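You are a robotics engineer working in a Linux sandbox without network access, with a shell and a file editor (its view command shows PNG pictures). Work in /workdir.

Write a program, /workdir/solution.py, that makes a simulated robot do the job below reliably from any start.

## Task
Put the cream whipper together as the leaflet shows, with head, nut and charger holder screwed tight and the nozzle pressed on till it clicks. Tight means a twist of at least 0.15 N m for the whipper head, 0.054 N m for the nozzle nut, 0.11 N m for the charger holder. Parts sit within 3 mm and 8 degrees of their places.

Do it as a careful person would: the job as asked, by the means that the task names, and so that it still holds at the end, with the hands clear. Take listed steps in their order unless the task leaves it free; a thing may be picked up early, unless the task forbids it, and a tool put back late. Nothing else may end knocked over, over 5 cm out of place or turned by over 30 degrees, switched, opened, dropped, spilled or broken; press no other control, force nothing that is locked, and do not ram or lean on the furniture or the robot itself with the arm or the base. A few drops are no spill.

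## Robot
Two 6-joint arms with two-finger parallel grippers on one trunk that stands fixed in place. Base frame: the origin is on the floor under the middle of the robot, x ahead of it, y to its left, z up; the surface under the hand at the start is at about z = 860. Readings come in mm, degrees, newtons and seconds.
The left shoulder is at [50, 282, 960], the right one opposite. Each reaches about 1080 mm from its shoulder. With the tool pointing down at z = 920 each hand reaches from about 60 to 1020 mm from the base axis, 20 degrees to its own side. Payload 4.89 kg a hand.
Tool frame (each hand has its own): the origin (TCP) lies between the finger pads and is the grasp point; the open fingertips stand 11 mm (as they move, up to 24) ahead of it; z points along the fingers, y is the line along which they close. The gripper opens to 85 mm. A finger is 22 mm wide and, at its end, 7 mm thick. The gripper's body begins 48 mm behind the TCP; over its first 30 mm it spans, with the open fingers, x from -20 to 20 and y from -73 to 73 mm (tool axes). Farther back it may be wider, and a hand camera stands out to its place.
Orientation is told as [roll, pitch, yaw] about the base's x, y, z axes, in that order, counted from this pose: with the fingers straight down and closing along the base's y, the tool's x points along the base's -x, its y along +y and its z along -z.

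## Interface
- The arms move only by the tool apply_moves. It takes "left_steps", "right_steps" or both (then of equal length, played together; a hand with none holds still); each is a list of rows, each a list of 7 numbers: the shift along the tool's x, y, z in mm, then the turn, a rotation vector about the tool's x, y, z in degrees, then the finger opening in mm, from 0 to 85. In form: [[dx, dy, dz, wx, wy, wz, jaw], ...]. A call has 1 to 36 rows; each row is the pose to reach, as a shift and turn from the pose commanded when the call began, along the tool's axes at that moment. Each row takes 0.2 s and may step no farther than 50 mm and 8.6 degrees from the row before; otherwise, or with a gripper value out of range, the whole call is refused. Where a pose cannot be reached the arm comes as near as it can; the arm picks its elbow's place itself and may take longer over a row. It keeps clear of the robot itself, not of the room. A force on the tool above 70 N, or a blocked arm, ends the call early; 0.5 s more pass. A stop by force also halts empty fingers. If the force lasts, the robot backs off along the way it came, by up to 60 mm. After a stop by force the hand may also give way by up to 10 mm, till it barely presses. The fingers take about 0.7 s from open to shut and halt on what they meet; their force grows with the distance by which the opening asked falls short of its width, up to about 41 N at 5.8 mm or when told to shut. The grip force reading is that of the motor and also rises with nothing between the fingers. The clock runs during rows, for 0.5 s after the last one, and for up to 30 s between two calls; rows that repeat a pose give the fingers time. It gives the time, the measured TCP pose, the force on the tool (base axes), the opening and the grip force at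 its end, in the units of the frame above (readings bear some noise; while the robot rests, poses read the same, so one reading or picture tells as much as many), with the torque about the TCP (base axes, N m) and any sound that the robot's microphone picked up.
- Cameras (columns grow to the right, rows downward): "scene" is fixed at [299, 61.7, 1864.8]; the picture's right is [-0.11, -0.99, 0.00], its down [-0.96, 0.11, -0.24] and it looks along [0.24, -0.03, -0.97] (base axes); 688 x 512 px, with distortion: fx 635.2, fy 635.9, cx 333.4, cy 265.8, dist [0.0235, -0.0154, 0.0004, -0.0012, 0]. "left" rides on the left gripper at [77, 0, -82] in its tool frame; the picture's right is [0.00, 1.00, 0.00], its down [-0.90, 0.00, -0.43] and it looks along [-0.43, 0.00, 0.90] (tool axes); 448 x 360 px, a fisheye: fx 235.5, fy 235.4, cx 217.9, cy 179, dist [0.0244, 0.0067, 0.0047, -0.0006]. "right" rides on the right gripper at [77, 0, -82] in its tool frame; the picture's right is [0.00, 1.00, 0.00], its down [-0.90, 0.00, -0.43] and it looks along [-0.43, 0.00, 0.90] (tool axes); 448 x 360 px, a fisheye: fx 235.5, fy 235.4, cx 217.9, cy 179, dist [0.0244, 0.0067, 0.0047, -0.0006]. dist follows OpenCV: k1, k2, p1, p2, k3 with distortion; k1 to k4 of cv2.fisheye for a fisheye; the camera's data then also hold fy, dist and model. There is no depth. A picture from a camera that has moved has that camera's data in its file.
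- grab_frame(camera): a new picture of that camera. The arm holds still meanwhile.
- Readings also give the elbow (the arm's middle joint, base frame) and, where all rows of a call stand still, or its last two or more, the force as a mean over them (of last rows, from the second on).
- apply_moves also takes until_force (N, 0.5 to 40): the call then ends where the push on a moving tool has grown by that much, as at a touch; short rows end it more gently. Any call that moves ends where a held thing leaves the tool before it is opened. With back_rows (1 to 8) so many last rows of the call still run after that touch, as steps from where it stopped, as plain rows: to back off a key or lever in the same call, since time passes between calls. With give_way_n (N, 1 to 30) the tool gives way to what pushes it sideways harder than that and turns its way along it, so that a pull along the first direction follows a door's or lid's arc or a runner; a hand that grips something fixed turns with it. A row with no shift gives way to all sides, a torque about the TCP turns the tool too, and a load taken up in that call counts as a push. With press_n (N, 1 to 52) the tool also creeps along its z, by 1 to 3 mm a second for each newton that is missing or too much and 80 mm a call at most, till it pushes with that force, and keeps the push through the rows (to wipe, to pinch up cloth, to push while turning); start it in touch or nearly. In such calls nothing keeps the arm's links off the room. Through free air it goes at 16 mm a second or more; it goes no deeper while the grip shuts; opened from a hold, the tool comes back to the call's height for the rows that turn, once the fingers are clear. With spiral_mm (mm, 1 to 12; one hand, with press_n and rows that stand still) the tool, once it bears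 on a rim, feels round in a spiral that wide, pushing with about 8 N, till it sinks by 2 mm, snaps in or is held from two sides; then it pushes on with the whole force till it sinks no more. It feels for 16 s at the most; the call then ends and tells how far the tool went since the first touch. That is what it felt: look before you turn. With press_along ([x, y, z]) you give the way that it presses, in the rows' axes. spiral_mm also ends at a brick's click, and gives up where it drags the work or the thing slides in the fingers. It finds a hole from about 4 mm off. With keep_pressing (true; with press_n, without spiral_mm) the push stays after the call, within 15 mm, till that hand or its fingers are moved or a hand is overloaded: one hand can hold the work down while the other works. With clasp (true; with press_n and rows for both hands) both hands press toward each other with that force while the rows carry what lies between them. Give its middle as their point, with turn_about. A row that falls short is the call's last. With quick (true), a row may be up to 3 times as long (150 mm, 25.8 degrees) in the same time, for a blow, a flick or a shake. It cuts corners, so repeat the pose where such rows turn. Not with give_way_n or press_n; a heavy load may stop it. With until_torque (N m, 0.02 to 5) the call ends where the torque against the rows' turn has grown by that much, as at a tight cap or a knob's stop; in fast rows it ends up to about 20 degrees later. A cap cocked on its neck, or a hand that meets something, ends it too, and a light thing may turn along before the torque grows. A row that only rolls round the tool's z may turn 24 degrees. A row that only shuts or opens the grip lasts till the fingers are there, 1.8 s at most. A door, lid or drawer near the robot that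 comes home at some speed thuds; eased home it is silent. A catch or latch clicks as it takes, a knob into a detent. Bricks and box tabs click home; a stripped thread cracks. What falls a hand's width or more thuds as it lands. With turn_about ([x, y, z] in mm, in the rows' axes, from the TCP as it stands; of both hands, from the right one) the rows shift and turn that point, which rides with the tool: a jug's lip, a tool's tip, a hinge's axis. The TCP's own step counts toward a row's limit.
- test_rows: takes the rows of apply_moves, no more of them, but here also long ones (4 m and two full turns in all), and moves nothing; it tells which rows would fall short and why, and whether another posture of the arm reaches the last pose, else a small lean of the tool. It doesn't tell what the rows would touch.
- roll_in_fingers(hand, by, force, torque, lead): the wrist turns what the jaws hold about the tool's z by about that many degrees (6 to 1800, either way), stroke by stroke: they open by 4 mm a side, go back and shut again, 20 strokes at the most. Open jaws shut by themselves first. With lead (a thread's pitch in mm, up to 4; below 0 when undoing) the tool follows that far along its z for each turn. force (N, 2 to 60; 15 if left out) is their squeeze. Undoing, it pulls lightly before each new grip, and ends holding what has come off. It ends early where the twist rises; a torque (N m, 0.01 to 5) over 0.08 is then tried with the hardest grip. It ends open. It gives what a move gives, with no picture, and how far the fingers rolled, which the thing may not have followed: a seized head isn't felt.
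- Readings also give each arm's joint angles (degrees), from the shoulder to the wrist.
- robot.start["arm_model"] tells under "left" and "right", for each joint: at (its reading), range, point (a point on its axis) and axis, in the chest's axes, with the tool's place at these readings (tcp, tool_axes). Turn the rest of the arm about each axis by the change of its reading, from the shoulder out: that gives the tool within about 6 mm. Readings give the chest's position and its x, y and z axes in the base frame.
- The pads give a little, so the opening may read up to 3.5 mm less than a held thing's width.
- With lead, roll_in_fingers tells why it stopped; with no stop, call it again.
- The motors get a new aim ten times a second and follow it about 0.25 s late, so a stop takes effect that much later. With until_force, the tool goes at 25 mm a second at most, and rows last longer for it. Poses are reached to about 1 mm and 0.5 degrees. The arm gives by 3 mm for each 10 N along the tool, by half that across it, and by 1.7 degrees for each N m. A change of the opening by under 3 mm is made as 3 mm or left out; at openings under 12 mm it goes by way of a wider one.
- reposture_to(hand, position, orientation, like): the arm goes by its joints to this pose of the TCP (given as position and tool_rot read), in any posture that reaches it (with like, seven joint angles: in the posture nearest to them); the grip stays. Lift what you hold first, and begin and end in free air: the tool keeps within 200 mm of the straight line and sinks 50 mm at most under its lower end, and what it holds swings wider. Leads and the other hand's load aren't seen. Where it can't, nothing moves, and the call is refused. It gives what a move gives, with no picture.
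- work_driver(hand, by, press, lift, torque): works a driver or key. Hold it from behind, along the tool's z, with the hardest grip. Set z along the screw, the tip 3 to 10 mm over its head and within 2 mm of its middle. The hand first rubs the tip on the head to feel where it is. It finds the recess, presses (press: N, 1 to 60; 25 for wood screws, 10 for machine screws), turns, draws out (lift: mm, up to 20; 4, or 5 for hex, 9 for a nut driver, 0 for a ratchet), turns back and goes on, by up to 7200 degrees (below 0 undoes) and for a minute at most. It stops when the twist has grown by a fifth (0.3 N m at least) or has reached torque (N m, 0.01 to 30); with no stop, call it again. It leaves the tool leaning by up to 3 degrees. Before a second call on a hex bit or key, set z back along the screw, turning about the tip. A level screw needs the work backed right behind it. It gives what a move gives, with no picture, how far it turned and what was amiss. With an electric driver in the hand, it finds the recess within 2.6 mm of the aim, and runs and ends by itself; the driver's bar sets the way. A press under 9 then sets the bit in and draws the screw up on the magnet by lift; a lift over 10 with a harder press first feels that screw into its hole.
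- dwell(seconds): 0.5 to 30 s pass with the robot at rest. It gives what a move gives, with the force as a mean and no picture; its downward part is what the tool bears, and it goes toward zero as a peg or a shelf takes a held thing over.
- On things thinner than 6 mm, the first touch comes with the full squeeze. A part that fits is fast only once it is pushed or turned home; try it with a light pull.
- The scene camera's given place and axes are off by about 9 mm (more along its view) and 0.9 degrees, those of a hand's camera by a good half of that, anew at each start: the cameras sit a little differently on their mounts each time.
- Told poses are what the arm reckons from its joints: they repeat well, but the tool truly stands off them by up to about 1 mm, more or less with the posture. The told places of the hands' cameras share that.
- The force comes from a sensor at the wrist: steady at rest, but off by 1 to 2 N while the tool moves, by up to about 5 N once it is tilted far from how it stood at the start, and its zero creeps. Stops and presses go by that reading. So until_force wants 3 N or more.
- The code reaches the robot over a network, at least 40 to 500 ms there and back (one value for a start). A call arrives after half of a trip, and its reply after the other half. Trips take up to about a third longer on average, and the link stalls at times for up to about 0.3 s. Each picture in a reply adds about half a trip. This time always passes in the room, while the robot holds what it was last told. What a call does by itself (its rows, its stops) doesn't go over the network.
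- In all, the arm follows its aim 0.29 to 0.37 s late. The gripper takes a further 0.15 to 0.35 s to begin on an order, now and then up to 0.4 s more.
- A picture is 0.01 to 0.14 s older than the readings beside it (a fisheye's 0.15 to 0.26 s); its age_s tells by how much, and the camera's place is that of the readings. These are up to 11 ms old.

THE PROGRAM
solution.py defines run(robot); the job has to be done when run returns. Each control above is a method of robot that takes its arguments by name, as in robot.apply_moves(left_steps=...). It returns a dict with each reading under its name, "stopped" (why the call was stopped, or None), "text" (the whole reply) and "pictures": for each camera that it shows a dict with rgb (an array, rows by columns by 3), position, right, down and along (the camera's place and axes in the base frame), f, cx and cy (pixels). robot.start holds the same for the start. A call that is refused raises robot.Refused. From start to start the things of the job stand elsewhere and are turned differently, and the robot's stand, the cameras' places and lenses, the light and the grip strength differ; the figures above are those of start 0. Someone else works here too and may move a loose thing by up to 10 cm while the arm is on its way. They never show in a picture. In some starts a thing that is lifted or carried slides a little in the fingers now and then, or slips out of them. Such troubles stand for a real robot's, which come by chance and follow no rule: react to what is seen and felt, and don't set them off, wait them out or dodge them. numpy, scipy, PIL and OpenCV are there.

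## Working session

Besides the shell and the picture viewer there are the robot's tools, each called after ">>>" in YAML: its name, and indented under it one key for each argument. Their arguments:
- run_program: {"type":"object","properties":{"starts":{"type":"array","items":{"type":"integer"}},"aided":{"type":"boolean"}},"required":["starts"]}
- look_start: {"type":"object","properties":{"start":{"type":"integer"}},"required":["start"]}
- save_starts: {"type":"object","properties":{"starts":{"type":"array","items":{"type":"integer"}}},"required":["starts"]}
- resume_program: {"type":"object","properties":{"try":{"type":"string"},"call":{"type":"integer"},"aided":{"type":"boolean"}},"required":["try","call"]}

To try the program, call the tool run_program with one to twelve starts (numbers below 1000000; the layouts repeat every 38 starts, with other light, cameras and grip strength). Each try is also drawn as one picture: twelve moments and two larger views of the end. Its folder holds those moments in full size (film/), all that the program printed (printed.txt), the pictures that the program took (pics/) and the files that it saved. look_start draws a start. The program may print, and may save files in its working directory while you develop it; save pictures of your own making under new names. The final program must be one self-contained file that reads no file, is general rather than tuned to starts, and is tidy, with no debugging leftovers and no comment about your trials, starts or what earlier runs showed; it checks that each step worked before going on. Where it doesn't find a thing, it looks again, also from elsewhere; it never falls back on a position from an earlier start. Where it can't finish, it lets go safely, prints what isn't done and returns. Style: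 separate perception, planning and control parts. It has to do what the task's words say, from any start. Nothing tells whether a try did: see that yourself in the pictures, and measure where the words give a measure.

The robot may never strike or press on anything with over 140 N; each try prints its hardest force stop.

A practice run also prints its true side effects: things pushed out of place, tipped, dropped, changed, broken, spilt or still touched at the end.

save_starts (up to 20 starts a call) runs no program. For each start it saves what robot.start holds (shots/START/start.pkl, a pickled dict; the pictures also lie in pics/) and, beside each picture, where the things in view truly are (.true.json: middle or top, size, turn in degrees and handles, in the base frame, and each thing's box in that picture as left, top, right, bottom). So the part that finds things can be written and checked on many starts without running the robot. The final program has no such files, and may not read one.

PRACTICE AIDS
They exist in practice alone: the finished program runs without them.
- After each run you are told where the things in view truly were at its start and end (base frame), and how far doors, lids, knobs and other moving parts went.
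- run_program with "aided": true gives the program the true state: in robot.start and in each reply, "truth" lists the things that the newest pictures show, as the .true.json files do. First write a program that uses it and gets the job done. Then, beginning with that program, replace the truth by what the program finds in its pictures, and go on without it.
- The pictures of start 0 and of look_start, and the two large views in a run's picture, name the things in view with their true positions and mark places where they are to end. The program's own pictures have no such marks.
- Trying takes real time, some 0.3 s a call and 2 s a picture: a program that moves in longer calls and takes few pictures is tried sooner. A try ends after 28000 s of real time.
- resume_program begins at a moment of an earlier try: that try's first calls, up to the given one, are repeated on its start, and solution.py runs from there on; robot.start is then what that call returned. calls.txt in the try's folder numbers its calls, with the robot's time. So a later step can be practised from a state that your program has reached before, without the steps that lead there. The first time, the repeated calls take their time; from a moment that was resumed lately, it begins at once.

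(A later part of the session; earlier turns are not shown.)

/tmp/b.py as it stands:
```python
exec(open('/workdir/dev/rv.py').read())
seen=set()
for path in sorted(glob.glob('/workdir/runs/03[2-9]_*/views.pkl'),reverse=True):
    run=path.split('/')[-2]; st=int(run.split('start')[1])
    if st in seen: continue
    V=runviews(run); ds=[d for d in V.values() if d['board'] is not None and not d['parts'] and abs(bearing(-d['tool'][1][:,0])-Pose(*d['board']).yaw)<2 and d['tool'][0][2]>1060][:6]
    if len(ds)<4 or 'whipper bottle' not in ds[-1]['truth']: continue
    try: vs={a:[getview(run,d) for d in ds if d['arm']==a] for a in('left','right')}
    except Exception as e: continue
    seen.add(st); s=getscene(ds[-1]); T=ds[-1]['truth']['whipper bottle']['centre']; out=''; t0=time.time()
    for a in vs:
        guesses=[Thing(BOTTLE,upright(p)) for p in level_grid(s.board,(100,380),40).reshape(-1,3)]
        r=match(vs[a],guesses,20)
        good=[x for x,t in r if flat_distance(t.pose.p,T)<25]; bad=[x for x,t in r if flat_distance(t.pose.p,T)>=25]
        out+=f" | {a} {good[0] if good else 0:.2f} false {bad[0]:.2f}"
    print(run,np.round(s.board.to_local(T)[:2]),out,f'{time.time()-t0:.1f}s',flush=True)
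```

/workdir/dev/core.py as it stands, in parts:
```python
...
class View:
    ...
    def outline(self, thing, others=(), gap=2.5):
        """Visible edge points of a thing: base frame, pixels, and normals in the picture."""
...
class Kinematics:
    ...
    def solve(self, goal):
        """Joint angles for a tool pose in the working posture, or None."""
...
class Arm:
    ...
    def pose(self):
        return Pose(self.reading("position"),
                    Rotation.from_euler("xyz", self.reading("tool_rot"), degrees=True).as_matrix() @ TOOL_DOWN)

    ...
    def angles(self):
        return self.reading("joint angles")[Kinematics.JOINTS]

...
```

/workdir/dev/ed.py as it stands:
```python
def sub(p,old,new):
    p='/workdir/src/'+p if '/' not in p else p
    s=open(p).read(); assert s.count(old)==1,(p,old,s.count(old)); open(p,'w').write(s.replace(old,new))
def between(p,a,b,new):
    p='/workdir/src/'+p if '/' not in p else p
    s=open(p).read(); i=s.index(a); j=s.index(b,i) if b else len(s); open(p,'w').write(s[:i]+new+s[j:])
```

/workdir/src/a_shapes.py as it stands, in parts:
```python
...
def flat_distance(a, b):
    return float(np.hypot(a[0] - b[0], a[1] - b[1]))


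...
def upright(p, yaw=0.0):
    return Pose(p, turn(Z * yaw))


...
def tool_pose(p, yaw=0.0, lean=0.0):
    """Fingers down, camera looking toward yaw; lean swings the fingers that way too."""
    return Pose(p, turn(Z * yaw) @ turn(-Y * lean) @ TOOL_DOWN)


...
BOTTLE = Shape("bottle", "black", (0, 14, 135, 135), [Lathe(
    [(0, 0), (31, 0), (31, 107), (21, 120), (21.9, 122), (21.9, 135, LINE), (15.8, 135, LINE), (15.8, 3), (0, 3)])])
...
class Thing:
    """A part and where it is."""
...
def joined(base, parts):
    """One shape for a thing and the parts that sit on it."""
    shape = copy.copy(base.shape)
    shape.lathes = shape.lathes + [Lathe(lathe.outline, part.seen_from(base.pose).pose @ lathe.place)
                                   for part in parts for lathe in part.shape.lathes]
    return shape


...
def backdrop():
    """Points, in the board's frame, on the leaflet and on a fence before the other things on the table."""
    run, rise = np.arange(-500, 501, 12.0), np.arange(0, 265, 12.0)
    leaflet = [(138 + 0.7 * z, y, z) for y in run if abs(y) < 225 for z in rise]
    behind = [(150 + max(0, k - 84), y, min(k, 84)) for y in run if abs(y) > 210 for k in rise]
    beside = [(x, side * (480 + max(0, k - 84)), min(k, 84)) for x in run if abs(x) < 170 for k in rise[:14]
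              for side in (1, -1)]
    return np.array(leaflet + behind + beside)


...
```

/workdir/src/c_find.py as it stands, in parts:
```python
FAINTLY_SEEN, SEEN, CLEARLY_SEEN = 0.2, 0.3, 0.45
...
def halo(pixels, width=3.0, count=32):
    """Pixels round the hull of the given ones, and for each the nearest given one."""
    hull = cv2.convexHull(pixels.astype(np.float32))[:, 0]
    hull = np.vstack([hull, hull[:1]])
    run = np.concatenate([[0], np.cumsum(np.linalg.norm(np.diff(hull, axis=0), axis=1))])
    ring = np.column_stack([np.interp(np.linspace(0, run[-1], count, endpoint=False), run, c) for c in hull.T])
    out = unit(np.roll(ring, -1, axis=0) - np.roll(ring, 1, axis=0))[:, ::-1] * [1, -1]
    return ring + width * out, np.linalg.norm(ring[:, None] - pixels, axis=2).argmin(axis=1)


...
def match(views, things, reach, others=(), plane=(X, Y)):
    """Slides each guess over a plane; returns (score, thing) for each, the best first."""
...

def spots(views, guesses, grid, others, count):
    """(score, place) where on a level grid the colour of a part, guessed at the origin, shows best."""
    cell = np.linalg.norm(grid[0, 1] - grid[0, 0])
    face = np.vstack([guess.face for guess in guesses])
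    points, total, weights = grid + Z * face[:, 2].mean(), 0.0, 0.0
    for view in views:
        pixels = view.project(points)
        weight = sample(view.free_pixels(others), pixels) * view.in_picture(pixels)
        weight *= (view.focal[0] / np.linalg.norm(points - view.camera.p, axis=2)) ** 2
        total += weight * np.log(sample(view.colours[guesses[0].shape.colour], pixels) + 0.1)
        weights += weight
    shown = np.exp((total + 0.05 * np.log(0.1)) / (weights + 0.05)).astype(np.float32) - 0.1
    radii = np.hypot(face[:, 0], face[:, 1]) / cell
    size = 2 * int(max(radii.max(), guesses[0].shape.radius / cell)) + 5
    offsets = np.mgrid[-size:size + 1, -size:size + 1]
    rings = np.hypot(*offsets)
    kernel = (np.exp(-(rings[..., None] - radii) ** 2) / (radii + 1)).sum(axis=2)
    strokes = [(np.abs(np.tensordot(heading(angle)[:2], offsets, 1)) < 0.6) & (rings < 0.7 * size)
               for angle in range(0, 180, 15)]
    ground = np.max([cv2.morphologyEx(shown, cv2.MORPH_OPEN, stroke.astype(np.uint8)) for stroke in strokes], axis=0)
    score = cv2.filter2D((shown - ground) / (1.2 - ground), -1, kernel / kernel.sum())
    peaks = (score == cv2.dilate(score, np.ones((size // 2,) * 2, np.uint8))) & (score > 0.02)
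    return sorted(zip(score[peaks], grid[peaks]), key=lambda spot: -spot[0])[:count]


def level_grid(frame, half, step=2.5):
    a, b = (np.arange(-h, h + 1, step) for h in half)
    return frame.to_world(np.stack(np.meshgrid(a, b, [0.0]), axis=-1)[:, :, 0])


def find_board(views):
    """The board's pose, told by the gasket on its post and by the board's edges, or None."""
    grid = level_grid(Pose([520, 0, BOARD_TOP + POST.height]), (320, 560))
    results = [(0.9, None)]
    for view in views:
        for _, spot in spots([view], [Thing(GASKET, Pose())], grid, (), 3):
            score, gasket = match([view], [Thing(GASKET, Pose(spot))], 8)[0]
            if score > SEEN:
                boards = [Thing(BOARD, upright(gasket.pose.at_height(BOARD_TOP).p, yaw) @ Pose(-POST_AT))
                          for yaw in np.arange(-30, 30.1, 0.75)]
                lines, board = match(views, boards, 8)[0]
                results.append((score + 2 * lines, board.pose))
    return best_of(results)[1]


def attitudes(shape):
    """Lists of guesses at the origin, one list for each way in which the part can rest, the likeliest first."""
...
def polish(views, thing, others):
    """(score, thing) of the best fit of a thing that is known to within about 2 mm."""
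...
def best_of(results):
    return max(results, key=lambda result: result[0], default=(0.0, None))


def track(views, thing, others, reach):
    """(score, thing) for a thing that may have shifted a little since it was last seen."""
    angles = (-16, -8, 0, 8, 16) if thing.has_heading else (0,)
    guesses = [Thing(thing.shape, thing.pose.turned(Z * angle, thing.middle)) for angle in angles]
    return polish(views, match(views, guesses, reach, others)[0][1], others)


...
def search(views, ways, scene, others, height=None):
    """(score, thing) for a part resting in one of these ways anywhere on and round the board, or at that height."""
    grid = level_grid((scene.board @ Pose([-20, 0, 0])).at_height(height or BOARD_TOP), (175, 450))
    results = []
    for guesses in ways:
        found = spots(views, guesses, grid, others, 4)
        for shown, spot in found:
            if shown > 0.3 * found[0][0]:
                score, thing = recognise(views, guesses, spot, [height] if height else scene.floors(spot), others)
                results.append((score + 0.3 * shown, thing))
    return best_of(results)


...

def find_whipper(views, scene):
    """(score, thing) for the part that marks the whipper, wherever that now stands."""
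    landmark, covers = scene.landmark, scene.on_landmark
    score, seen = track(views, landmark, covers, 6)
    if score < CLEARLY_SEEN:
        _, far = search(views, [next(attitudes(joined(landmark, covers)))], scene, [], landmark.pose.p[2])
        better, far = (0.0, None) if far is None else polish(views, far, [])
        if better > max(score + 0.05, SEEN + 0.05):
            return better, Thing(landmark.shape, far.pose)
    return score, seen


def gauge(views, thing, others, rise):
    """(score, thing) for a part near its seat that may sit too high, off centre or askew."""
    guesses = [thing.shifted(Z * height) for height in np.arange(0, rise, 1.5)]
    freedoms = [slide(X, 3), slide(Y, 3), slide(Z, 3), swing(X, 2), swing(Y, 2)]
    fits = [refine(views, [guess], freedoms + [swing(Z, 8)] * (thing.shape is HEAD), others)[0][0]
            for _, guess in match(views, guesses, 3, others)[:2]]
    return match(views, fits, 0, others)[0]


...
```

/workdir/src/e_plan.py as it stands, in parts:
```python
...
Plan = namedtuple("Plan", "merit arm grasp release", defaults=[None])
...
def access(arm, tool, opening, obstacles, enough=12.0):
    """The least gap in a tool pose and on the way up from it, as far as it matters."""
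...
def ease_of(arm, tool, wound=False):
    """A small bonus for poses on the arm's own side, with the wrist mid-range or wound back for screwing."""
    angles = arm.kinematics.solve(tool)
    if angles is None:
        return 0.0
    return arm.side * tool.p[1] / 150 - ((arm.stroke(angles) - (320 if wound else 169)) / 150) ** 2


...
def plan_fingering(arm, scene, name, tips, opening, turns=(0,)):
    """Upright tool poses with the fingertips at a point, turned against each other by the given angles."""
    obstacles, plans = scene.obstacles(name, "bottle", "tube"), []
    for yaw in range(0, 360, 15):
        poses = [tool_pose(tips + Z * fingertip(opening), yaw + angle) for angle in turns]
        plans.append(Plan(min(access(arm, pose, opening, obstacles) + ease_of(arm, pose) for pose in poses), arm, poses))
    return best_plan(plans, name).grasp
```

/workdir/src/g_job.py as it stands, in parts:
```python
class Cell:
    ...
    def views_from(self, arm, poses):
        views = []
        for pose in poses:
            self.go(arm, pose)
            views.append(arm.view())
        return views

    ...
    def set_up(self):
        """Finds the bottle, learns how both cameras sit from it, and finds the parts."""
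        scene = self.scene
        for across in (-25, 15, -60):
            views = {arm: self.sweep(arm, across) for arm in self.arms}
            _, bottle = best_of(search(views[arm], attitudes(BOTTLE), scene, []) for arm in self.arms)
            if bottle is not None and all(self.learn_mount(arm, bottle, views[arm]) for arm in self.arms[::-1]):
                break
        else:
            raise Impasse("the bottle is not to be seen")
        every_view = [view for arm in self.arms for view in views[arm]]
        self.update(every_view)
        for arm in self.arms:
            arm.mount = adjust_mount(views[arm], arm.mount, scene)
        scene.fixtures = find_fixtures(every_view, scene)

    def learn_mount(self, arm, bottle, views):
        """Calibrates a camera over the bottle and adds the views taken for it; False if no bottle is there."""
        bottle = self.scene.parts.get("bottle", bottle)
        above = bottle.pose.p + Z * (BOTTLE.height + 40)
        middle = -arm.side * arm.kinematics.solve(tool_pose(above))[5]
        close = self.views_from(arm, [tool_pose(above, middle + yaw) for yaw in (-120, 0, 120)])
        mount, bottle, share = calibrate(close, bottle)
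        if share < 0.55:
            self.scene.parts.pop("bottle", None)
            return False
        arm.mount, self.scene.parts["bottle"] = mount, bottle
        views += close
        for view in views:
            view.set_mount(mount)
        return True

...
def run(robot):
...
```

```bash
cd /workdir && python3 - <<'E'
exec(open('/workdir/dev/ed.py').read())
between('c_find.py','def find_whipper(','def gauge(','''def find_bottle(views, scene):
    """(score, thing) for the bare bottle anywhere on the board; it has no colour of its own, only its outline."""
    guesses = [Thing(BOTTLE, upright(spot)) for spot in level_grid(scene.board, (100, 380), 40).reshape(-1, 3)]
    return best_of(track(views, guess, [], 6) for _, guess in match(views, guesses, 20)[:3])


def find_whipper(views, scene):
    """(score, thing) for the part that marks the whipper, wherever that now stands."""
    landmark, covers = scene.landmark, scene.on_landmark
    score, seen = track(views, landmark, covers, 6)
    if score >= CLEARLY_SEEN:
        return score, seen
    if landmark.shape is BOTTLE:
        _, far = find_bottle(views, scene)
    else:
        _, far = search(views, [next(attitudes(joined(landmark, covers)))], scene, [], landmark.pose.p[2])
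    better, far = (0.0, None) if far is None else polish(views, far, [])
    return (better, Thing(landmark.shape, far.pose)) if better > max(score, SEEN) + 0.05 else (score, seen)


''')
sub('g_job.py','''            _, bottle = best_of(search(views[arm], attitudes(BOTTLE), scene, []) for arm in self.arms)
            if bottle is not None and all(''','''            score, bottle = best_of(find_bottle(views[arm], scene) for arm in self.arms)
            if score > SEEN and all(''')
sub('g_job.py','''        middle = -arm.side * arm.kinematics.solve(tool_pose(above))[5]
        close = self.views_from(arm, [tool_pose(above, middle + yaw) for yaw in (-120, 0, 120)])
''','''        angles = arm.kinematics.solve(tool_pose(above))
        if angles is None:
            return False
        close = self.views_from(arm, [tool_pose(above, yaw - arm.side * angles[5]) for yaw in (-120, 0, 120)])
''')
sub('a_shapes.py','''    run, rise = np.arange(-500, 501, 12.0), np.arange(0, 265, 12.0)
    leaflet = [(138 + 0.7 * z, y, z) for y in run if abs(y) < 225 for z in rise]
    behind = [(150 + max(0, k - 84), y, min(k, 84)) for y in run if abs(y) > 210 for k in rise]
    beside = [(x, side * (480 + max(0, k - 84)), min(k, 84)) for x in run if abs(x) < 170 for k in rise[:14]''','''    span, rise = np.arange(-500, 501, 12.0), np.arange(0, 265, 12.0)
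    leaflet = [(138 + 0.7 * z, y, z) for y in span if abs(y) < 225 for z in rise]
    behind = [(150 + max(0, k - 84), y, min(k, 84)) for y in span if abs(y) > 210 for k in rise]
    beside = [(x, side * (480 + max(0, k - 84)), min(k, 84)) for x in span if abs(x) < 170 for k in rise[:14]''')
sub('c_find.py','''    run = np.concatenate([[0], np.cumsum(np.linalg.norm(np.diff(hull, axis=0), axis=1))])
    ring = np.column_stack([np.interp(np.linspace(0, run[-1], count, endpoint=False), run, c) for c in hull.T])''','''    way = np.concatenate([[0], np.cumsum(np.linalg.norm(np.diff(hull, axis=0), axis=1))])
    ring = np.column_stack([np.interp(np.linspace(0, way[-1], count, endpoint=False), way, c) for c in hull.T])''')
sub('c_find.py','def spots(','def colour_spots(')
sub('c_find.py','in spots([view]','in colour_spots([view]')
sub('c_find.py','found = spots(','found = colour_spots(')
sub('e_plan.py','''        plans.append(Plan(min(access(arm, pose, opening, obstacles) + ease_of(arm, pose) for pose in poses), arm, poses))
''','''        merit = min(access(arm, pose, opening, obstacles) + ease_of(arm, pose) for pose in poses)
        plans.append(Plan(merit, arm, poses))
''')
E
python3 dev/build.py dbg.py log.py; python3 dev/check.py
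python3 - <<'E'
s=open('/tmp/b.py').read()
a=s.index("        guesses=["); b=s.index("    print(run")
s=s[:a]+'''        x,t=find_bottle(vs[a],s); out+=f" | {a} {x:.2f} d{flat_distance(t.pose.p,T):.0f}"
'''+s[b:]
open('/tmp/b.py','w').write(s)
E
python3 /tmp/b.py; grep -n "kinematics.solve\|kinematics.slack\|kinematics.path" src/*.py
```

```text
checked 2080 lines
037_start88 [-16. 101.]  | left 0.29 d170 | right 0.60 d6 2.5s
037_start49 [-30. -61.]  | left 0.54 d4 | right 0.63 d5 2.3s
037_start123 [-44.  58.]  | left 0.61 d7 | right 0.61 d2 2.2s
037_start122 [-14. -46.]  | left 0.62 d2 | right 0.45 d7 2.2s
037_start121 [-7. 61.]  | left 0.67 d6 | right 0.56 d6 2.2s
037_start120 [-62. -68.]  | left 0.53 d4 | right 0.65 d0 2.2s
037_start119 [27. 44.]  | left 0.47 d3 | right 0.43 d5 2.2s
037_start118 [76. 53.]  | left 0.58 d4 | right 0.52 d7 2.2s
037_start117 [31. 57.]  | left 0.35 d6 | right 0.56 d5 2.2s
037_start116 [-43.  41.]  | left 0.44 d4 | right 0.59 d6 2.2s
037_start115 [53. 61.]  | left 0.55 d3 | right 0.53 d16 2.3s
037_start114 [ 59. -24.]  | left 0.39 d5 | right 0.17 d115 2.2s
036_start86 [ 45. -59.]  | left 0.44 d6 | right 0.41 d6 2.2s
036_start83 [-7. 76.]  | left 0.62 d9 | right 0.52 d9 2.2s
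036_start82 [-58. -63.]  | left 0.52 d11 | right 0.69 d3 2.2s
036_start80 [71. 67.]  | left 0.41 d17 | right 0.53 d2 2.2s
036_start77 [56. 62.]  | left 0.57 d8 | right 0.50 d9 2.1s
036_start76 [ 67. -22.]  | left 0.38 d1 | right 0.24 d19 2.0s
036_start54 [  8. -51.]  | left 0.59 d3 | right 0.60 d3 2.1s
036_start51 [ 48. -57.]  | left 0.23 d136 | right 0.43 d4 2.3s
035_start78 [-51.  52.]  | left 0.65 d8 | right 0.66 d4 2.3s
034_start57 [-60.  18.]  | left 0.65 d3 | right 0.63 d2 2.1s
034_start56 [-52.  40.]  | left 0.56 d8 | right 0.66 d3 2.1s
034_start55 [-29.  54.]  | left 0.66 d2 | right 0.45 d9 2.1s
034_start53 [-56. -92.]  | left 0.49 d6 | right 0.47 d6 2.2s
034_start50 [-17.  94.]  | left 0.66 d3 | right 0.60 d9 2.1s
034_start41 [29. 57.]  | left 0.59 d2 | right 0.62 d5 2.2s
033_start52 [ 34. -17.]  | left 0.50 d2 | right 0.59 d4 2.5s
033_start47 [-44.  50.]  | left 0.68 d1 | right 0.59 d7 2.5s
033_start46 [-13. -46.]  | left 0.49 d3 | right 0.61 d2 2.5s
033_start43 [26. 42.]  | left 0.37 d11 | right 0.55 d5 2.6s
033_start39 [59. 65.]  | left 0.58 d6 | right 0.33 d14 2.5s
src/e_plan.py:41:    angles = arm.kinematics.solve(parking(arm))
src/e_plan.py:52:    return np.vstack([tool.to_world(np.vstack(hand)), *(spine(arm, arm.kinematics.solve(tool))[:, None] + ball)])
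src/e_plan.py:57:    angles = arm.kinematics.solve(tool)
src/e_plan.py:92:    angles = arm.kinematics.solve(tool)
src/e_plan.py:124:        angles = arm.kinematics.solve(first)
src/e_plan.py:125:        return arm.kinematics.path(first, arm.angles if angles is None else angles, last, 25, 15)
src/e_plan.py:193:                good.append((arm.kinematics.solve(tool)[5], tool))
src/e_plan.py:313:        for pose in sorted(filter(arm.reaches, poses), key=arm.kinematics.slack, reverse=True):
src/e_plan.py:314:            if (access(arm, pose, GRIPS[name].opening, obstacles) > 8 and arm.kinematics.slack(pose) > 15
src/e_plan.py:403:            angles = arm.kinematics.solve(tool)
src/e_plan.py:424:        angles = arm.kinematics.solve(grasp)
src/e_plan.py:444:                slack = min(arm.kinematics.slack(grasp), 40)
src/e_plan.py:450:            angles = np.arange(0, other.stroke(other.kinematics.solve(regrip.grasp)), 30)
src/f_arm.py:56:        return self.kinematics.solve(pose) is not None
src/f_arm.py:90:            leg = self.kinematics.path(start, angles, goal, stride, twist)
src/f_arm.py:93:            poses, start, angles = poses + leg, goal, self.kinematics.solve(goal)
src/f_arm.py:112:        angle = self.stroke(self.angles) - self.stroke(self.kinematics.solve(goal))
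src/g_job.py:105:        angles = arm.kinematics.solve(tool_pose(above))
```

```bash
cd /workdir; timeout 500 python3 dev/pt.py 0 2 1 | tail -5
```

```text
0 | tub:P13^25@70 gas:P2^44@90 hea:P12^67@108S25 nut:EP14^92@108S25 noz:EP14^80@90 cha:P13^55@70 hol:R5EP14^92@108S25 29s
1 noz:E | tub:P14^25@70 gas:P2^37@90 hea:P13^68@108S23 nut:R5EP13^85@108S24 noz:P13^25@90 cha:P14^55@70 hol:R5EP14^25@135S24 31s
```

>>> run_program:
  starts: [49,88,114,115,116,117,118,119,120,121,122,123]
  aided: true

```text
start 49: the program ran to its end; ended at 1609 s after 599 calls; force stops 0; side effects: none; picture: runs/038_start49/film.png
truly, at the start (base frame, mm): whipper bottle middle [429.0, 54.0, 939.0], turned -159.0 degrees; measuring tube middle [380.0, 145.0, 898.0], turned 174.0 degrees; head gasket middle [410.0, 333.0, 892.0], turned -89.0 degrees; gas charger middle [464.0, -114.0, 904.0], turned -114.0 degrees; whipper head middle [506.0, 330.0, 894.0], turned -16.0 degrees; nozzle nut middle [486.0, -158.0, 881.0], turned 109.0 degrees; piping nozzle middle [380.0, -148.0, 880.0], turned -179.0 degrees; charger holder middle [340.0, -76.0, 885.0], turned -150.0 degrees; walnut middle [651.0, -188.0, 879.0], turned 144.0 degrees; walnut middle [655.0, -227.0, 880.0], turned 98.0 degrees; dairy board middle [464.0, 114.0, 875.0], turned -89.0 degrees; walnut middle [702.0, -183.0, 880.0], turned 123.0 degrees; walnut middle [658.0, -266.0, 880.0], turned 113.0 degrees; leaflet middle [705.0, 118.0, 993.0], turned -89.0 degrees; walnut middle [691.0, -227.0, 879.0], turned 134.0 degrees; juice glass middle [649.0, 387.0, 903.0], turned 91.0 degrees
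truly, at the end (base frame, mm): whipper bottle middle [425.0, 55.0, 939.0], turned -38.0 degrees; gas charger middle [410.0, 58.0, 1059.0], turned 33.0 degrees; whipper head middle [423.0, 47.0, 1019.0], turned 171.0 degrees; nozzle nut middle [441.0, 53.0, 1040.0], turned 43.0 degrees; piping nozzle middle [441.0, 53.0, 1062.0], turned 146.0 degrees; charger holder middle [411.0, 57.0, 1065.0], turned -90.0 degrees; raclette cheese slice middle [376.0, 713.0, 868.0]; cheese plate middle [414.0, 714.0, 864.0], turned 91.0 degrees; raclette cheese slice middle [452.0, 714.0, 868.0]; juice glass middle [648.0, 487.0, 903.0], turned 91.0 degrees; juice glass middle [649.0, 387.0, 903.0], turned 91.0 degrees
head: the head has slipped out
head: the head has slipped out
head: the head did not sit right
nut: the nut has slipped out
nut: the nut is no longer where it was
The whipper is put together.
END 599 1609.2 holder

start 88: the program ran to its end; ended at 1728 s after 808 calls; force stops 0; side effects: none; picture: runs/038_start88/film.png
truly, at the start (base frame, mm): whipper bottle middle [448.0, 20.0, 939.0], turned 178.0 degrees; measuring tube middle [508.0, 162.0, 898.0], turned 121.0 degrees; head gasket middle [430.0, 148.0, 892.0], turned -94.0 degrees; gas charger middle [367.0, -18.0, 904.0], turned 176.0 degrees; whipper head middle [563.0, 34.0, 894.0], turned 17.0 degrees; nozzle nut middle [316.0, -333.0, 881.0], turned -97.0 degrees; piping nozzle middle [438.0, -179.0, 880.0], turned 146.0 degrees; charger holder middle [518.0, -244.0, 886.0], turned 128.0 degrees; juice glass middle [676.0, 200.0, 903.0], turned 87.0 degrees; juice glass middle [682.0, 300.0, 903.0], turned 87.0 degrees; orange half middle [791.0, 198.0, 892.0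], turned 87.0 degrees; orange half middle [796.0, 283.0, 892.0], turned 87.0 degrees; leaflet middle [713.0, -73.0, 993.0], turned -93.0 degrees; breakfast board middle [795.0, 271.0, 867.0], turned 87.0 degrees; dairy board middle [466.0, -75.0, 875.0], turned -94.0 degrees; orange half middle [801.0, 368.0, 892.0], turned 87.0 degrees
truly, at the end (base frame, mm): whipper bottle middle [449.0, 19.0, 939.0], turned 177.0 degrees; whipper head middle [456.0, 23.0, 1019.0], turned -63.0 degrees; nozzle nut middle [441.0, 34.0, 1040.0], turned -41.0 degrees; piping nozzle middle [441.0, 34.0, 1062.0], turned 80.0 degrees; charger holder middle [455.0, 6.0, 1065.0], turned 157.0 degrees; raclette cheese slice middle [427.0, 544.0, 868.0]; cheese plate middle [465.0, 542.0, 864.0], turned 87.0 degrees; raclette cheese slice middle [503.0, 540.0, 868.0]; raclette pan middle [609.0, 505.0, 871.0], turned -3.0 degrees; walnut middle [638.0, -453.0, 880.0], turned 109.0 degrees; walnut middle [637.0, -414.0, 880.0], turned 93.0 degrees
head: the head has slipped out
nozzle: the nozzle has slipped out
nozzle: the nozzle has slipped out
nozzle: the nozzle has slipped out
nozzle: the nozzle has slipped out
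holder: the holder did not meet its seat
charger: the charger is not on the whipper
charger: the charger is not on the whipper
charger: the charger did not sit right
The whipper is put together.
END 808 1728.1 holder

start 114: the program ran to its end; ended at 1122 s after 494 calls; force stops 0; side effects: none; picture: runs/038_start114/film.png
truly, at the start (base frame, mm): whipper bottle middle [648.0, -42.0, 939.0], turned -42.0 degrees; measuring tube middle [496.0, -57.0, 898.0], turned -6.0 degrees; head gasket middle [586.0, 216.0, 892.0], turned -101.0 degrees; gas charger middle [545.0, -138.0, 904.0], turned -82.0 degrees; whipper head middle [635.0, 119.0, 894.0], turned 113.0 degrees; nozzle nut middle [454.0, -238.0, 881.0], turned 27.0 degrees; piping nozzle middle [469.0, -198.0, 880.0], turned 129.0 degrees; charger holder middle [636.0, -244.0, 886.0], turned -3.0 degrees; dairy board middle [594.0, -9.0, 875.0], turned -101.0 degrees
truly, at the end (base frame, mm): whipper bottle middle [649.0, -42.0, 939.0], turned -46.0 degrees; gas charger middle [664.0, -43.0, 1059.0], turned -98.0 degrees; whipper head middle [649.0, -34.0, 1019.0], turned -1.0 degrees; nozzle nut middle [632.0, -42.0, 1040.0], turned -28.0 degrees; piping nozzle middle [632.0, -42.0, 1062.0], turned -76.0 degrees; charger holder middle [663.0, -42.0, 1065.0], turned 172.0 degrees
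The whipper is put together.
END 494 1122.0 holder

start 115: the program ran to its end; ended at 1217 s after 497 calls; force stops 0; side effects: none; picture: runs/038_start115/film.png
truly, at the start (base frame, mm): whipper bottle middle [510.0, -42.0, 939.0], turned 153.0 degrees; measuring tube middle [409.0, -238.0, 898.0], turned -52.0 degrees; head gasket middle [406.0, 120.0, 892.0], turned -92.0 degrees; gas charger middle [360.0, -294.0, 904.0], turned 168.0 degrees; whipper head middle [525.0, -163.0, 894.0], turned -88.0 degrees; nozzle nut middle [409.0, -316.0, 881.0], turned -16.0 degrees; piping nozzle middle [321.0, -26.0, 880.0], turned 61.0 degrees; charger holder middle [545.0, -315.0, 886.0], turned 40.0 degrees; leaflet middle [689.0, -111.0, 993.0], turned -92.0 degrees; dairy board middle [448.0, -102.0, 875.0], turned -92.0 degrees; walnut middle [618.0, -414.0, 879.0], turned 141.0 degrees; juice glass middle [648.0, 161.0, 903.0], turned 88.0 degrees; walnut middle [669.0, -411.0, 880.0], turned 120.0 degrees; juice glass middle [651.0, 261.0, 903.0], turned 88.0 degrees; walnut middle [620.0, -453.0, 880.0], turned 95.0 degrees; walnut middle [704.0, -411.0, 879.0], turned 113.0 degrees
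truly, at the end (base frame, mm): whipper bottle middle [510.0, -39.0, 939.0], turned 145.0 degrees; measuring tube middle [510.0, -39.0, 991.0], turned -46.0 degrees; head gasket middle [510.0, -39.0, 1011.0], turned -90.0 degrees; gas charger middle [508.0, -25.0, 1059.0], turned 94.0 degrees; whipper head middle [502.0, -40.0, 1019.0], turned 100.0 degrees; nozzle nut middle [513.0, -56.0, 1040.0], turned -55.0 degrees; piping nozzle middle [513.0, -56.0, 1062.0], turned 89.0 degrees; charger holder middle [508.0, -25.0, 1065.0], turned 53.0 degrees; raclette cheese slice middle [392.0, 501.0, 868.0]; cheese plate middle [430.0, 499.0, 864.0], turned 88.0 degrees; raclette cheese slice middle [468.0, 498.0, 868.0]; raclette pan middle [575.0, 465.0, 871.0], turned -2.0 degrees; fondue warmer heat dial middle [467.0, 697.0, 890.0], turned to 0.0 degrees (shut 0.0, open 90.0); walnut middle [620.0, -453.0, 880.0], turned 95.0 degrees; walnut middle [618.0, -414.0, 879.0], turned 141.0 degrees; walnut middle [622.0, -492.0, 880.0], turned 110.0 degrees
truly, parts that move: fondue warmer heat dial turns from 0 (shut) to 90 (open) degrees: 0 at the start, 0 to 0 on the way, 0 at the end
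The whipper is put together.
END 497 1216.9 holder

start 116: the program ran to its end; ended at 1210 s after 510 calls; force stops 0; side effects: none; picture: runs/038_start116/film.png
truly, at the start (base frame, mm): whipper bottle middle [502.0, 137.0, 939.0], turned 143.0 degrees; measuring tube middle [633.0, 89.0, 898.0], turned -180.0 degrees; head gasket middle [499.0, 309.0, 892.0], turned -89.0 degrees; gas charger middle [572.0, 275.0, 904.0], turned 81.0 degrees; whipper head middle [642.0, 315.0, 894.0], turned -83.0 degrees; nozzle nut middle [642.0, 22.0, 881.0], turned 162.0 degrees; piping nozzle middle [423.0, -178.0, 880.0], turned 80.0 degrees; charger holder middle [435.0, 14.0, 886.0], turned -86.0 degrees; dairy board middle [551.0, 90.0, 875.0], turned -89.0 degrees
truly, at the end (base frame, mm): whipper bottle middle [504.0, 135.0, 939.0], turned 140.0 degrees; whipper head middle [507.0, 127.0, 1019.0], turned -156.0 degrees; nozzle nut middle [519.0, 142.0, 1040.0], turned -101.0 degrees; piping nozzle middle [519.0, 142.0, 1062.0], turned 72.0 degrees; charger holder middle [491.0, 129.0, 1065.0], turned 84.0 degrees; raclette cheese slice middle [483.0, 667.0, 868.0]; cheese plate middle [521.0, 667.0, 864.0], turned 90.0 degrees
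truly, parts that move: linen drawer slides from 0 (shut) to 361 (open) mm: 0 at the start, 0 to 0 on the way, 0 at the end; fondue fork drawer slides from 0 (shut) to 361 (open) mm: 0 at the start, 0 to 0 on the way, 0 at the end
The whipper is put together.
END 510 1210.3 holder

start 117: the program ran to its end; ended at 1075 s after 492 calls; force stops 0; side effects: none; picture: runs/038_start117/film.png
truly, at the start (base frame, mm): whipper bottle middle [535.0, 13.0, 939.0], turned -157.0 degrees; measuring tube middle [414.0, 48.0, 898.0], turned -131.0 degrees; head gasket middle [492.0, 187.0, 892.0], turned -100.0 degrees; gas charger middle [535.0, -227.0, 904.0], turned -178.0 degrees; whipper head middle [594.0, 225.0, 894.0], turned 10.0 degrees; nozzle nut middle [404.0, -117.0, 881.0], turned -143.0 degrees; piping nozzle middle [471.0, -177.0, 880.0], turned 63.0 degrees; charger holder middle [554.0, -320.0, 886.0], turned 177.0 degrees; leaflet middle [739.0, -82.0, 993.0], turned -100.0 degrees; walnut middle [625.0, -372.0, 879.0], turned 133.0 degrees; dairy board middle [501.0, -39.0, 875.0], turned -100.0 degrees; walnut middle [621.0, -411.0, 880.0], turned 86.0 degrees; walnut middle [676.0, -377.0, 880.0], turned 111.0 degrees; walnut middle [657.0, -418.0, 879.0], turned 122.0 degrees; juice glass middle [755.0, 291.0, 903.0], turned 80.0 degrees; juice glass middle [737.0, 192.0, 903.0], turned 80.0 degrees
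truly, at the end (base frame, mm): whipper bottle middle [535.0, 13.0, 939.0], turned -159.0 degrees; whipper head middle [537.0, 6.0, 1019.0], turned -162.0 degrees; nozzle nut middle [551.0, 19.0, 1040.0], turned 6.0 degrees; piping nozzle middle [551.0, 19.0, 1062.0], turned -22.0 degrees; charger holder middle [522.0, 9.0, 1065.0], turned 65.0 degrees; raclette cheese slice middle [533.0, 565.0, 868.0]; cheese plate middle [570.0, 559.0, 864.0], turned 80.0 degrees; walnut middle [617.0, -450.0, 880.0], turned 102.0 degrees; walnut middle [621.0, -411.0, 880.0], turned 86.0 degrees; walnut middle [625.0, -372.0, 879.0], turned 133.0 degrees; raclette cheese slice middle [608.0, 552.0, 868.0]; hazelnut cup middle [596.0, -640.0, 898.0], turned -130.0 degrees
truly, parts that move: fondue fork drawer slides from 0 (shut) to 361 (open) mm: 0 at the start, 0 to 0 on the way, 0 at the end
nut: the nut has slipped out
The whipper is put together.
END 492 1074.6 holder

start 118: the program ran to its end; ended at 1067 s after 480 calls; force stops 0; side effects: none; picture: runs/038_start118/film.png
truly, at the start (base frame, mm): whipper bottle middle [581.0, 209.0, 939.0], turned 98.0 degrees; measuring tube middle [414.0, 261.0, 898.0], turned 26.0 degrees; head gasket middle [438.0, 355.0, 892.0], turned -82.0 degrees; gas charger middle [359.0, 273.0, 892.0], turned -53.0 degrees; whipper head middle [518.0, 381.0, 894.0], turned 49.0 degrees; nozzle nut middle [426.0, 38.0, 881.0], turned 83.0 degrees; piping nozzle middle [471.0, 18.0, 880.0], turned 50.0 degrees; charger holder middle [486.0, -124.0, 886.0], turned 71.0 degrees; juice glass middle [654.0, 538.0, 903.0], turned 98.0 degrees; raclette cheese slice middle [431.0, 738.0, 868.0]; raclette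 cheese slice middle [356.0, 727.0, 868.0]; dairy board middle [519.0, 144.0, 875.0], turned -82.0 degrees; cheese plate middle [393.0, 733.0, 864.0], turned 98.0 degrees
truly, at the end (base frame, mm): whipper bottle middle [581.0, 206.0, 939.0], turned 98.0 degrees; whipper head middle [586.0, 200.0, 1019.0], turned -144.0 degrees; nozzle nut middle [595.0, 216.0, 1040.0], turned 23.0 degrees; piping nozzle middle [595.0, 216.0, 1062.0], turned 105.0 degrees; charger holder middle [570.0, 198.0, 1065.0], turned 35.0 degrees; raclette cheese slice middle [356.0, 727.0, 868.0]; cheese plate middle [393.0, 733.0, 864.0], turned 98.0 degrees
The whipper is put together.
END 480 1067.3 holder

start 119: the program ran to its end; ended at 1764 s after 775 calls; force stops 0; side effects: none; picture: runs/038_start119/film.png
truly, at the start (base frame, mm): whipper bottle middle [447.0, -64.0, 939.0], turned -29.0 degrees; measuring tube middle [309.0, -28.0, 898.0], turned 9.0 degrees; head gasket middle [385.0, 122.0, 892.0], turned -93.0 degrees; gas charger middle [385.0, -259.0, 904.0], turned -42.0 degrees; whipper head middle [468.0, 93.0, 894.0], turned -75.0 degrees; nozzle nut middle [303.0, -77.0, 881.0], turned -179.0 degrees; piping nozzle middle [472.0, -366.0, 880.0], turned 33.0 degrees; charger holder middle [501.0, -169.0, 886.0], turned 60.0 degrees; walnut middle [591.0, -415.0, 879.0], turned 140.0 degrees; walnut middle [592.0, -454.0, 880.0], turned 94.0 degrees; walnut middle [642.0, -412.0, 880.0], turned 119.0 degrees; walnut middle [628.0, -456.0, 879.0], turned 130.0 degrees; walnut middle [593.0, -493.0, 880.0], turned 109.0 degrees; walnut middle [677.0, -413.0, 879.0], turned 112.0 degrees; nut tray middle [637.0, -451.0, 875.0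], turned 87.0 degrees; walnut middle [625.0, -494.0, 879.0], turned 103.0 degrees
truly, at the end (base frame, mm): whipper bottle middle [446.0, -65.0, 939.0], turned -32.0 degrees; gas charger middle [432.0, -65.0, 1059.0], turned -43.0 degrees; whipper head middle [446.0, -73.0, 1019.0], turned -180.0 degrees; nozzle nut middle [463.0, -65.0, 1040.0], turned 169.0 degrees; piping nozzle middle [463.0, -65.0, 1062.0], turned 86.0 degrees; charger holder middle [432.0, -65.0, 1065.0], turned -12.0 degrees; raclette cheese slice middle [375.0, 503.0, 868.0]; cheese plate middle [413.0, 501.0, 864.0], turned 87.0 degrees; raclette cheese slice middle [451.0, 499.0, 868.0]; raclette pan middle [558.0, 465.0, 871.0], turned -3.0 degrees; walnut middle [592.0, -454.0, 880.0], turned 94.0 degrees; walnut middle [591.0, -415.0, 879.0], turned 140.0 degrees; walnut middle [593.0, -493.0, 880.0], turned 109.0 degrees; fondue warmer heat dial middle [453.0, 698.0, 890.0], turned to 0.0 degrees (shut 0.0, open 90.0); walnut middle [628.0, -456.0, 879.0], turned 130.0 degrees; walnut middle [625.0, -494.0, 879.0], turned 103.0 degrees
truly, parts that move: fondue warmer heat dial turns from 0 (shut) to 90 (open) degrees: 0 at the start, 0 to 0 on the way, 0 at the end
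tube: the tube is no longer where it was
holder: the holder has slipped out
holder: the fingers did not get all the way down
holder: the fingers did not get all the way down
holder: the holder has slipped out
holder: the fingers did not get all the way down
holder: the left arm was held up
holder: the holder did not meet its seat
The whipper is put together.
END 775 1764.3 holder

start 120: the program ran to its end; ended at 1121 s after 490 calls; force stops 0; side effects: none; picture: runs/038_start120/film.png
truly, at the start (base frame, mm): whipper bottle middle [528.0, 40.0, 939.0], turned -59.0 degrees; measuring tube middle [465.0, 127.0, 898.0], turned 95.0 degrees; head gasket middle [531.0, 328.0, 892.0], turned -89.0 degrees; gas charger middle [664.0, 43.0, 904.0], turned 38.0 degrees; whipper head middle [661.0, 364.0, 894.0], turned -138.0 degrees; nozzle nut middle [481.0, -124.0, 881.0], turned -2.0 degrees; piping nozzle middle [610.0, 2.0, 880.0], turned 37.0 degrees; charger holder middle [681.0, -129.0, 886.0], turned -171.0 degrees; dairy board middle [586.0, 109.0, 875.0], turned -89.0 degrees
truly, at the end (base frame, mm): whipper bottle middle [526.0, 40.0, 939.0], turned -66.0 degrees; whipper head middle [528.0, 32.0, 1019.0], turned -171.0 degrees; nozzle nut middle [543.0, 43.0, 1040.0], turned 36.0 degrees; piping nozzle middle [543.0, 43.0, 1062.0], turned 74.0 degrees; charger holder middle [513.0, 38.0, 1065.0], turned 123.0 degrees
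The whipper is put together.
END 490 1120.7 holder

start 121: the program ran to its end; ended at 1221 s after 533 calls; force stops 0; side effects: none; picture: runs/038_start121/film.png
truly, at the start (base frame, mm): whipper bottle middle [525.0, 98.0, 939.0], turned 41.0 degrees; measuring tube middle [405.0, 176.0, 898.0], turned 61.0 degrees; head gasket middle [481.0, 256.0, 892.0], turned -90.0 degrees; gas charger middle [433.0, -108.0, 904.0], turned 8.0 degrees; whipper head middle [614.0, 257.0, 894.0], turned -179.0 degrees; nozzle nut middle [528.0, -104.0, 881.0], turned -47.0 degrees; piping nozzle middle [455.0, -234.0, 880.0], turned 54.0 degrees; charger holder middle [409.0, -50.0, 886.0], turned -150.0 degrees; juice glass middle [722.0, 306.0, 903.0], turned 90.0 degrees; dairy board middle [531.0, 36.0, 875.0], turned -90.0 degrees; juice glass middle [722.0, 406.0, 903.0], turned 90.0 degrees; walnut middle [712.0, -270.0, 879.0], turned 143.0 degrees; leaflet middle [773.0, 36.0, 993.0], turned -90.0 degrees
truly, at the end (base frame, mm): whipper bottle middle [525.0, 98.0, 939.0], turned 25.0 degrees; whipper head middle [517.0, 100.0, 1019.0], turned 72.0 degrees; nozzle nut middle [520.0, 81.0, 1040.0], turned 48.0 degrees; piping nozzle middle [520.0, 81.0, 1062.0], turned 40.0 degrees; charger holder middle [529.0, 111.0, 1065.0], turned 5.0 degrees; cheese plate middle [492.0, 636.0, 864.0], turned 90.0 degrees; raclette cheese slice middle [530.0, 636.0, 868.0]
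truly, parts that move: fondue fork drawer slides from 0 (shut) to 361 (open) mm: 0 at the start, 0 to 0 on the way, 0 at the end
nozzle: the nozzle has slipped out
The whipper is put together.
END 533 1220.7 holder

start 122: the program ran to its end; ended at 913 s after 442 calls; force stops 0; side effects: cw nut on the floor; picture: runs/038_start122/film.png
truly, at the start (base frame, mm): whipper bottle middle [524.0, 65.0, 939.0], turned -148.0 degrees; measuring tube middle [614.0, 176.0, 898.0], turned 36.0 degrees; head gasket middle [466.0, 327.0, 892.0], turned -85.0 degrees; gas charger middle [570.0, -130.0, 904.0], turned -33.0 degrees; whipper head middle [418.0, 139.0, 894.0], turned -9.0 degrees; nozzle nut middle [431.0, -164.0, 881.0], turned -48.0 degrees; piping nozzle middle [459.0, -97.0, 880.0], turned 21.0 degrees; charger holder middle [514.0, -46.0, 886.0], turned 127.0 degrees; dairy board middle [536.0, 113.0, 875.0], turned -85.0 degrees
truly, at the end (base frame, mm): whipper bottle middle [523.0, 66.0, 939.0], turned -149.0 degrees; gas charger middle [570.0, -130.0, 904.0], turned -33.0 degrees; whipper head middle [526.0, 59.0, 1019.0], turned -162.0 degrees; nozzle nut middle [-185.0, -657.0, 9.0], turned 28.0 degrees; piping nozzle middle [492.0, -157.0, 880.0], turned -100.0 degrees; charger holder middle [521.0, -41.0, 886.0], turned 39.0 degrees; raclette cheese slice middle [405.0, 704.0, 868.0]; cheese plate middle [443.0, 707.0, 864.0], turned 95.0 degrees; raclette cheese slice middle [480.0, 710.0, 868.0]
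nut: the nut has shifted
nut: the nut is no longer where it was
nut: the nut is not on the whipper
nut: no hand gets at the nut
nut: the nut is not on the whipper
nut: the nut is not on the whipper
nut: the nut is not on the whipper
nut: the nut is not on the whipper
nut: the nut is not on the whipper
nut: no hand gets at the nut
nut: the nut is not on the whipper
nut: the nut is not on the whipper
nut: the nut is not on the whipper
Stopped: the nut could not be fitted. Not fitted: nut, nozzle, charger, holder.
END 442 913.1 head

start 123: the program ran to its end; ended at 1153 s after 523 calls; force stops 0; side effects: none; picture: runs/038_start123/film.png
truly, at the start (base frame, mm): whipper bottle middle [565.0, 118.0, 939.0], turned 84.0 degrees; measuring tube middle [596.0, 193.0, 898.0], turned -109.0 degrees; head gasket middle [573.0, 288.0, 892.0], turned -94.0 degrees; gas charger middle [478.0, 80.0, 904.0], turned -151.0 degrees; whipper head middle [685.0, 126.0, 894.0], turned 121.0 degrees; nozzle nut middle [695.0, -126.0, 881.0], turned -157.0 degrees; piping nozzle middle [594.0, -158.0, 880.0], turned 15.0 degrees; charger holder middle [673.0, -69.0, 886.0], turned 155.0 degrees; dairy board middle [607.0, 65.0, 875.0], turned -94.0 degrees
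truly, at the end (base frame, mm): whipper bottle middle [567.0, 118.0, 939.0], turned 75.0 degrees; whipper head middle [565.0, 126.0, 1019.0], turned 14.0 degrees; nozzle nut middle [551.0, 114.0, 1040.0], turned -3.0 degrees; piping nozzle middle [551.0, 114.0, 1062.0], turned 71.0 degrees; charger holder middle [581.0, 121.0, 1065.0], turned 59.0 degrees
charger: the charger has slipped out
The whipper is put together.
END 523 1153.0 holder
```

```bash
cd /workdir; cp -r src /workdir/dev/src_038; cat dev/lg.sh; grep -n "fit nut" runs/038_start122/log.txt; awk '/> fit nut/{f=1} f' runs/038_start122/log.txt | head -60 | cut -c1-210; grep "TRUTH" runs/038_start122/log.txt | cut -c1-150
```

```text
#!/bin/bash
# lg.sh run from to : compact log between call numbers
awk -v a=$2 -v b=$3 '{n=substr($1,2)+0; if(n>=a&&n<=b) print}' /workdir/runs/$1/log.txt | grep -v -E "${4:-zzzz}" | sed -E 's/ +/ /g; s/ \([0-9.]+s\)//' | cut -c1-190
146:[169 396] > fit nut
[169 396] > fit nut
[169 396] > handle nut
[169 396] plan_handling nut right merit 12.3 [ 432.3 -174.3  899.5] yaw139 ax[-0.38  0.32 -0.87] -> [ 482.6 -185.4  895. ] yaw150 ax[ 0.75 -0.43 -0.5 ] (0.2s)
[170 397]   mv r 1 [469.0, 25.8, 945.6] 36.8 F [0.8, 0.1, -0.6] Tz 0.06 w 69.8 
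[176 411] recognise [172, 174, 176] 0.07 nut [ 416.1 -157.1  872. ] yaw0 tilt0.0 | true d[601.1 499.9] z[-4.0, 21.0] tilt90 (0.1s)
[176 411] recognise [172, 174, 176] 0.08 nut [ 421.5 -147.   881.3] az-122 | true d[600.1 499.6] z[-4.0, 21.0] tilt90 (0.8s)
[176 411] !! in handle the nut is no longer where it was
[176 411] > free_hands
[177 414] > survey
[191 432] find_whipper 6 0.66 head [523.9  66.4 997. ] yaw-162 tilt0.0 | true d[ 0.4 -0.3] z[997.0, 1041.0] tilt0 (0.2s)
[191 432] search 6 0.76 holder [544.7 -70.1 886.7] az129 | true d[ 0.5 -0.4] z[866.0, 906.0] tilt90 (1.3s)
[191 432] search 6 0.89 charger [ 570.9 -130.4  872. ] yaw0 tilt0.0 | true d[ 0.9 -0.4] z[872.0, 937.0] tilt0 (0.9s)
[191 432] search 6 0.81 nozzle [ 511.5 -159.8  880.6] az171 | true d[1.  0.2] z[869.0, 891.0] tilt90 (0.9s)
[191 432] search 6 0.22 nut [683.8 409.8 869.3] az-115 | true d[ 863.6 1055.7] z[-4.0, 21.0] tilt90 (2.8s)
[191 432] > finish nut
[195 445] find_whipper [193, 195] 0.69 head [523.8  66.  997. ] yaw-162 tilt0.0 | true d[ 0.3 -0.6] z[997.0, 1041.0] tilt0 (0.1s)
[195 445] > touch_top nut
[197 449]   mv r 1 [524.2, 66.2, 1086.6] 89.9 F [0.3, -0.6, -0.5] Tz -0.01 w 0.0 
[199 456]   mv r 20 until_for=3.0 [539.2, 71.2, 1069.9] 44.9 F [-0.2, -0.1, 0.1] Tz 0.01 w 0.0 
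[200 458] !! in finish the nut is not on the whipper
[200 458] > free_hands
[201 459] > survey
[217 480] find_whipper 6 0.66 head [523.8  66.1 997. ] yaw-162 tilt0.0 | true d[ 0.3 -0.5] z[997.0, 1041.0] tilt0 (0.2s)
[217 480] search 6 0.78 holder [544.8 -70.2 886.7] az129 | true d[ 0.6 -0.5] z[866.0, 906.0] tilt90 (3.0s)
[217 480] search 6 0.90 charger [ 571.  -130.3  872. ] yaw0 tilt0.0 | true d[ 1.  -0.3] z[872.0, 937.0] tilt0 (0.9s)
[217 480] search 6 0.81 nozzle [ 511.4 -159.7  880.6] az171 | true d[0.9 0.3] z[869.0, 891.0] tilt90 (2.0s)
[217 480] search 6 0.33 nut [706.8 -74.1 869.3] az110 | true d[887.6 594.4] z[-4.0, 21.0] tilt90 (2.6s)
[217 480] > handle nut
[217 480] !! in handle no hand gets at the nut
[217 480] > free_hands
[218 492] > survey
[232 509] find_whipper 6 0.56 head [524.   66.4 997. ] yaw-162 tilt0.0 | true d[ 0.4 -0.2] z[997.0, 1041.0] tilt0 (0.2s)
[232 509] search 6 0.74 holder [499.9 -14.6 886.7] az-51 | true d[ 2.3 -2.1] z[866.0, 906.0] tilt90 (1.2s)
[232 509] search 6 0.91 charger [ 571.  -130.2  872. ] yaw0 tilt0.0 | true d[ 1.  -0.2] z[872.0, 937.0] tilt0 (0.8s)
[232 509] search 6 0.83 nozzle [ 511.6 -159.6  880.6] az170 | true d[1.1 0.5] z[869.0, 891.0] tilt90 (1.4s)
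[232 509] search 6 0.20 nut [684.3 410.3 869.3] az-118 | true d[ 863.6 1056.4] z[-4.0, 21.0] tilt90 (1.9s)
[232 509] > finish nut
[233 517]   mv r 1 [480.2, 39.4, 1105.0] 4.7 F [0.2, -0.5, 0.2] Tz 0.0 w 69.8 
[237 524] find_whipper [235, 237] 0.69 head [523.9  65.9 997. ] yaw-162 tilt0.0 | true d[ 0.4 -0.7] z[997.0, 1041.0] tilt0 (0.1s)
[237 524] > touch_top nut
[239 527]   mv r 1 [524.2, 66.0, 1086.4] 89.8 F [0.2, 0.0, -0.6] Tz 0.01 w 0.0 
[241 534]   mv r 20 until_for=3.0 [539.2, 71.3, 1070.4] 45.0 F [0.2, -0.3, 0.1] Tz 0.02 w 0.0 
[242 536] !! in finish the nut is not on the whipper
[242 536] > free_hands
[243 538] > survey
[257 556] find_whipper 6 0.65 head [523.9  66.4 997. ] yaw-162 tilt0.0 | true d[ 0.4 -0.2] z[997.0, 1041.0] tilt0 (0.2s)
[257 556] search 6 0.76 holder [499.7 -14.6 886.7] az-50 | true d[ 2.1 -2.1] z[866.0, 906.0] tilt90 (1.3s)
[257 556] search 6 0.90 charger [ 571.  -130.5  872. ] yaw0 tilt0.0 | true d[ 1.  -0.5] z[872.0, 937.0] tilt0 (0.8s)
[257 556] search 6 0.82 nozzle [ 511.5 -160.   880.6] az170 | true d[1.1 0.3] z[869.0, 891.0] tilt90 (0.8s)
[257 556] search 6 0.23 nut [683.5 409.  869.3] az-114 | true d[ 863.5 1054.8] z[-4.0, 21.0] tilt90 (1.8s)
[257 556] > finish nut
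[258 563]   mv r 1 [515.2, 42.3, 1104.3] 4.5 F [0.2, -0.2, 0.2] Tz 0.03 w 69.8 
[262 569] find_whipper [260, 262] 0.68 head [523.9  66.2 997. ] yaw-162 tilt0.0 | true d[ 0.3 -0.4] z[997.0, 1041.0] tilt0 (0.1s)
[262 569] > touch_top nut
[264 573]   mv r 1 [524.1, 66.1, 1086.8] 90.0 F [0.0, -0.2, -0.6] Tz 0.02 w 0.0 
[266 580]   mv r 20 until_for=3.0 [539.4, 71.9, 1070.1] 44.9 F [0.2, -0.2, 0.1] Tz 0.01 w 0.0 
[267 582] !! in finish the nut is not on the whipper
[267 582] > free_hands
[268 583] > survey
[282 602] find_whipper 6 0.67 head [523.8  66.2 997. ] yaw-162 tilt0.0 | true d[ 0.3 -0.4] z[997.0, 1041.0] tilt0 (0.2s)
[39 114]    TRUTH nozzle nut [431.0, -164.0, 881.0] -> [416.0, -167.0, 875.0] tilt 48
[39 114]    TRUTH piping nozzle [459.0, -97.0, 880.0] -> [492.0, -157.0, 880.0] tilt 90
[40 114]    TRUTH nozzle nut [416.0, -167.0, 875.0] -> [397.0, -177.0, 858.0] tilt 95
[40 114]    TRUTH charger holder [515.0, -45.0, 886.0] -> [520.0, -42.0, 886.0] tilt 89
[41 116]    TRUTH nozzle nut [397.0, -177.0, 858.0] -> [-185.0, -657.0, 9.0] tilt 90
[91 218]    TRUTH head gasket [525.0, 65.0, 1020.0] -> [526.0, 66.0, 1011.0] tilt 0
```

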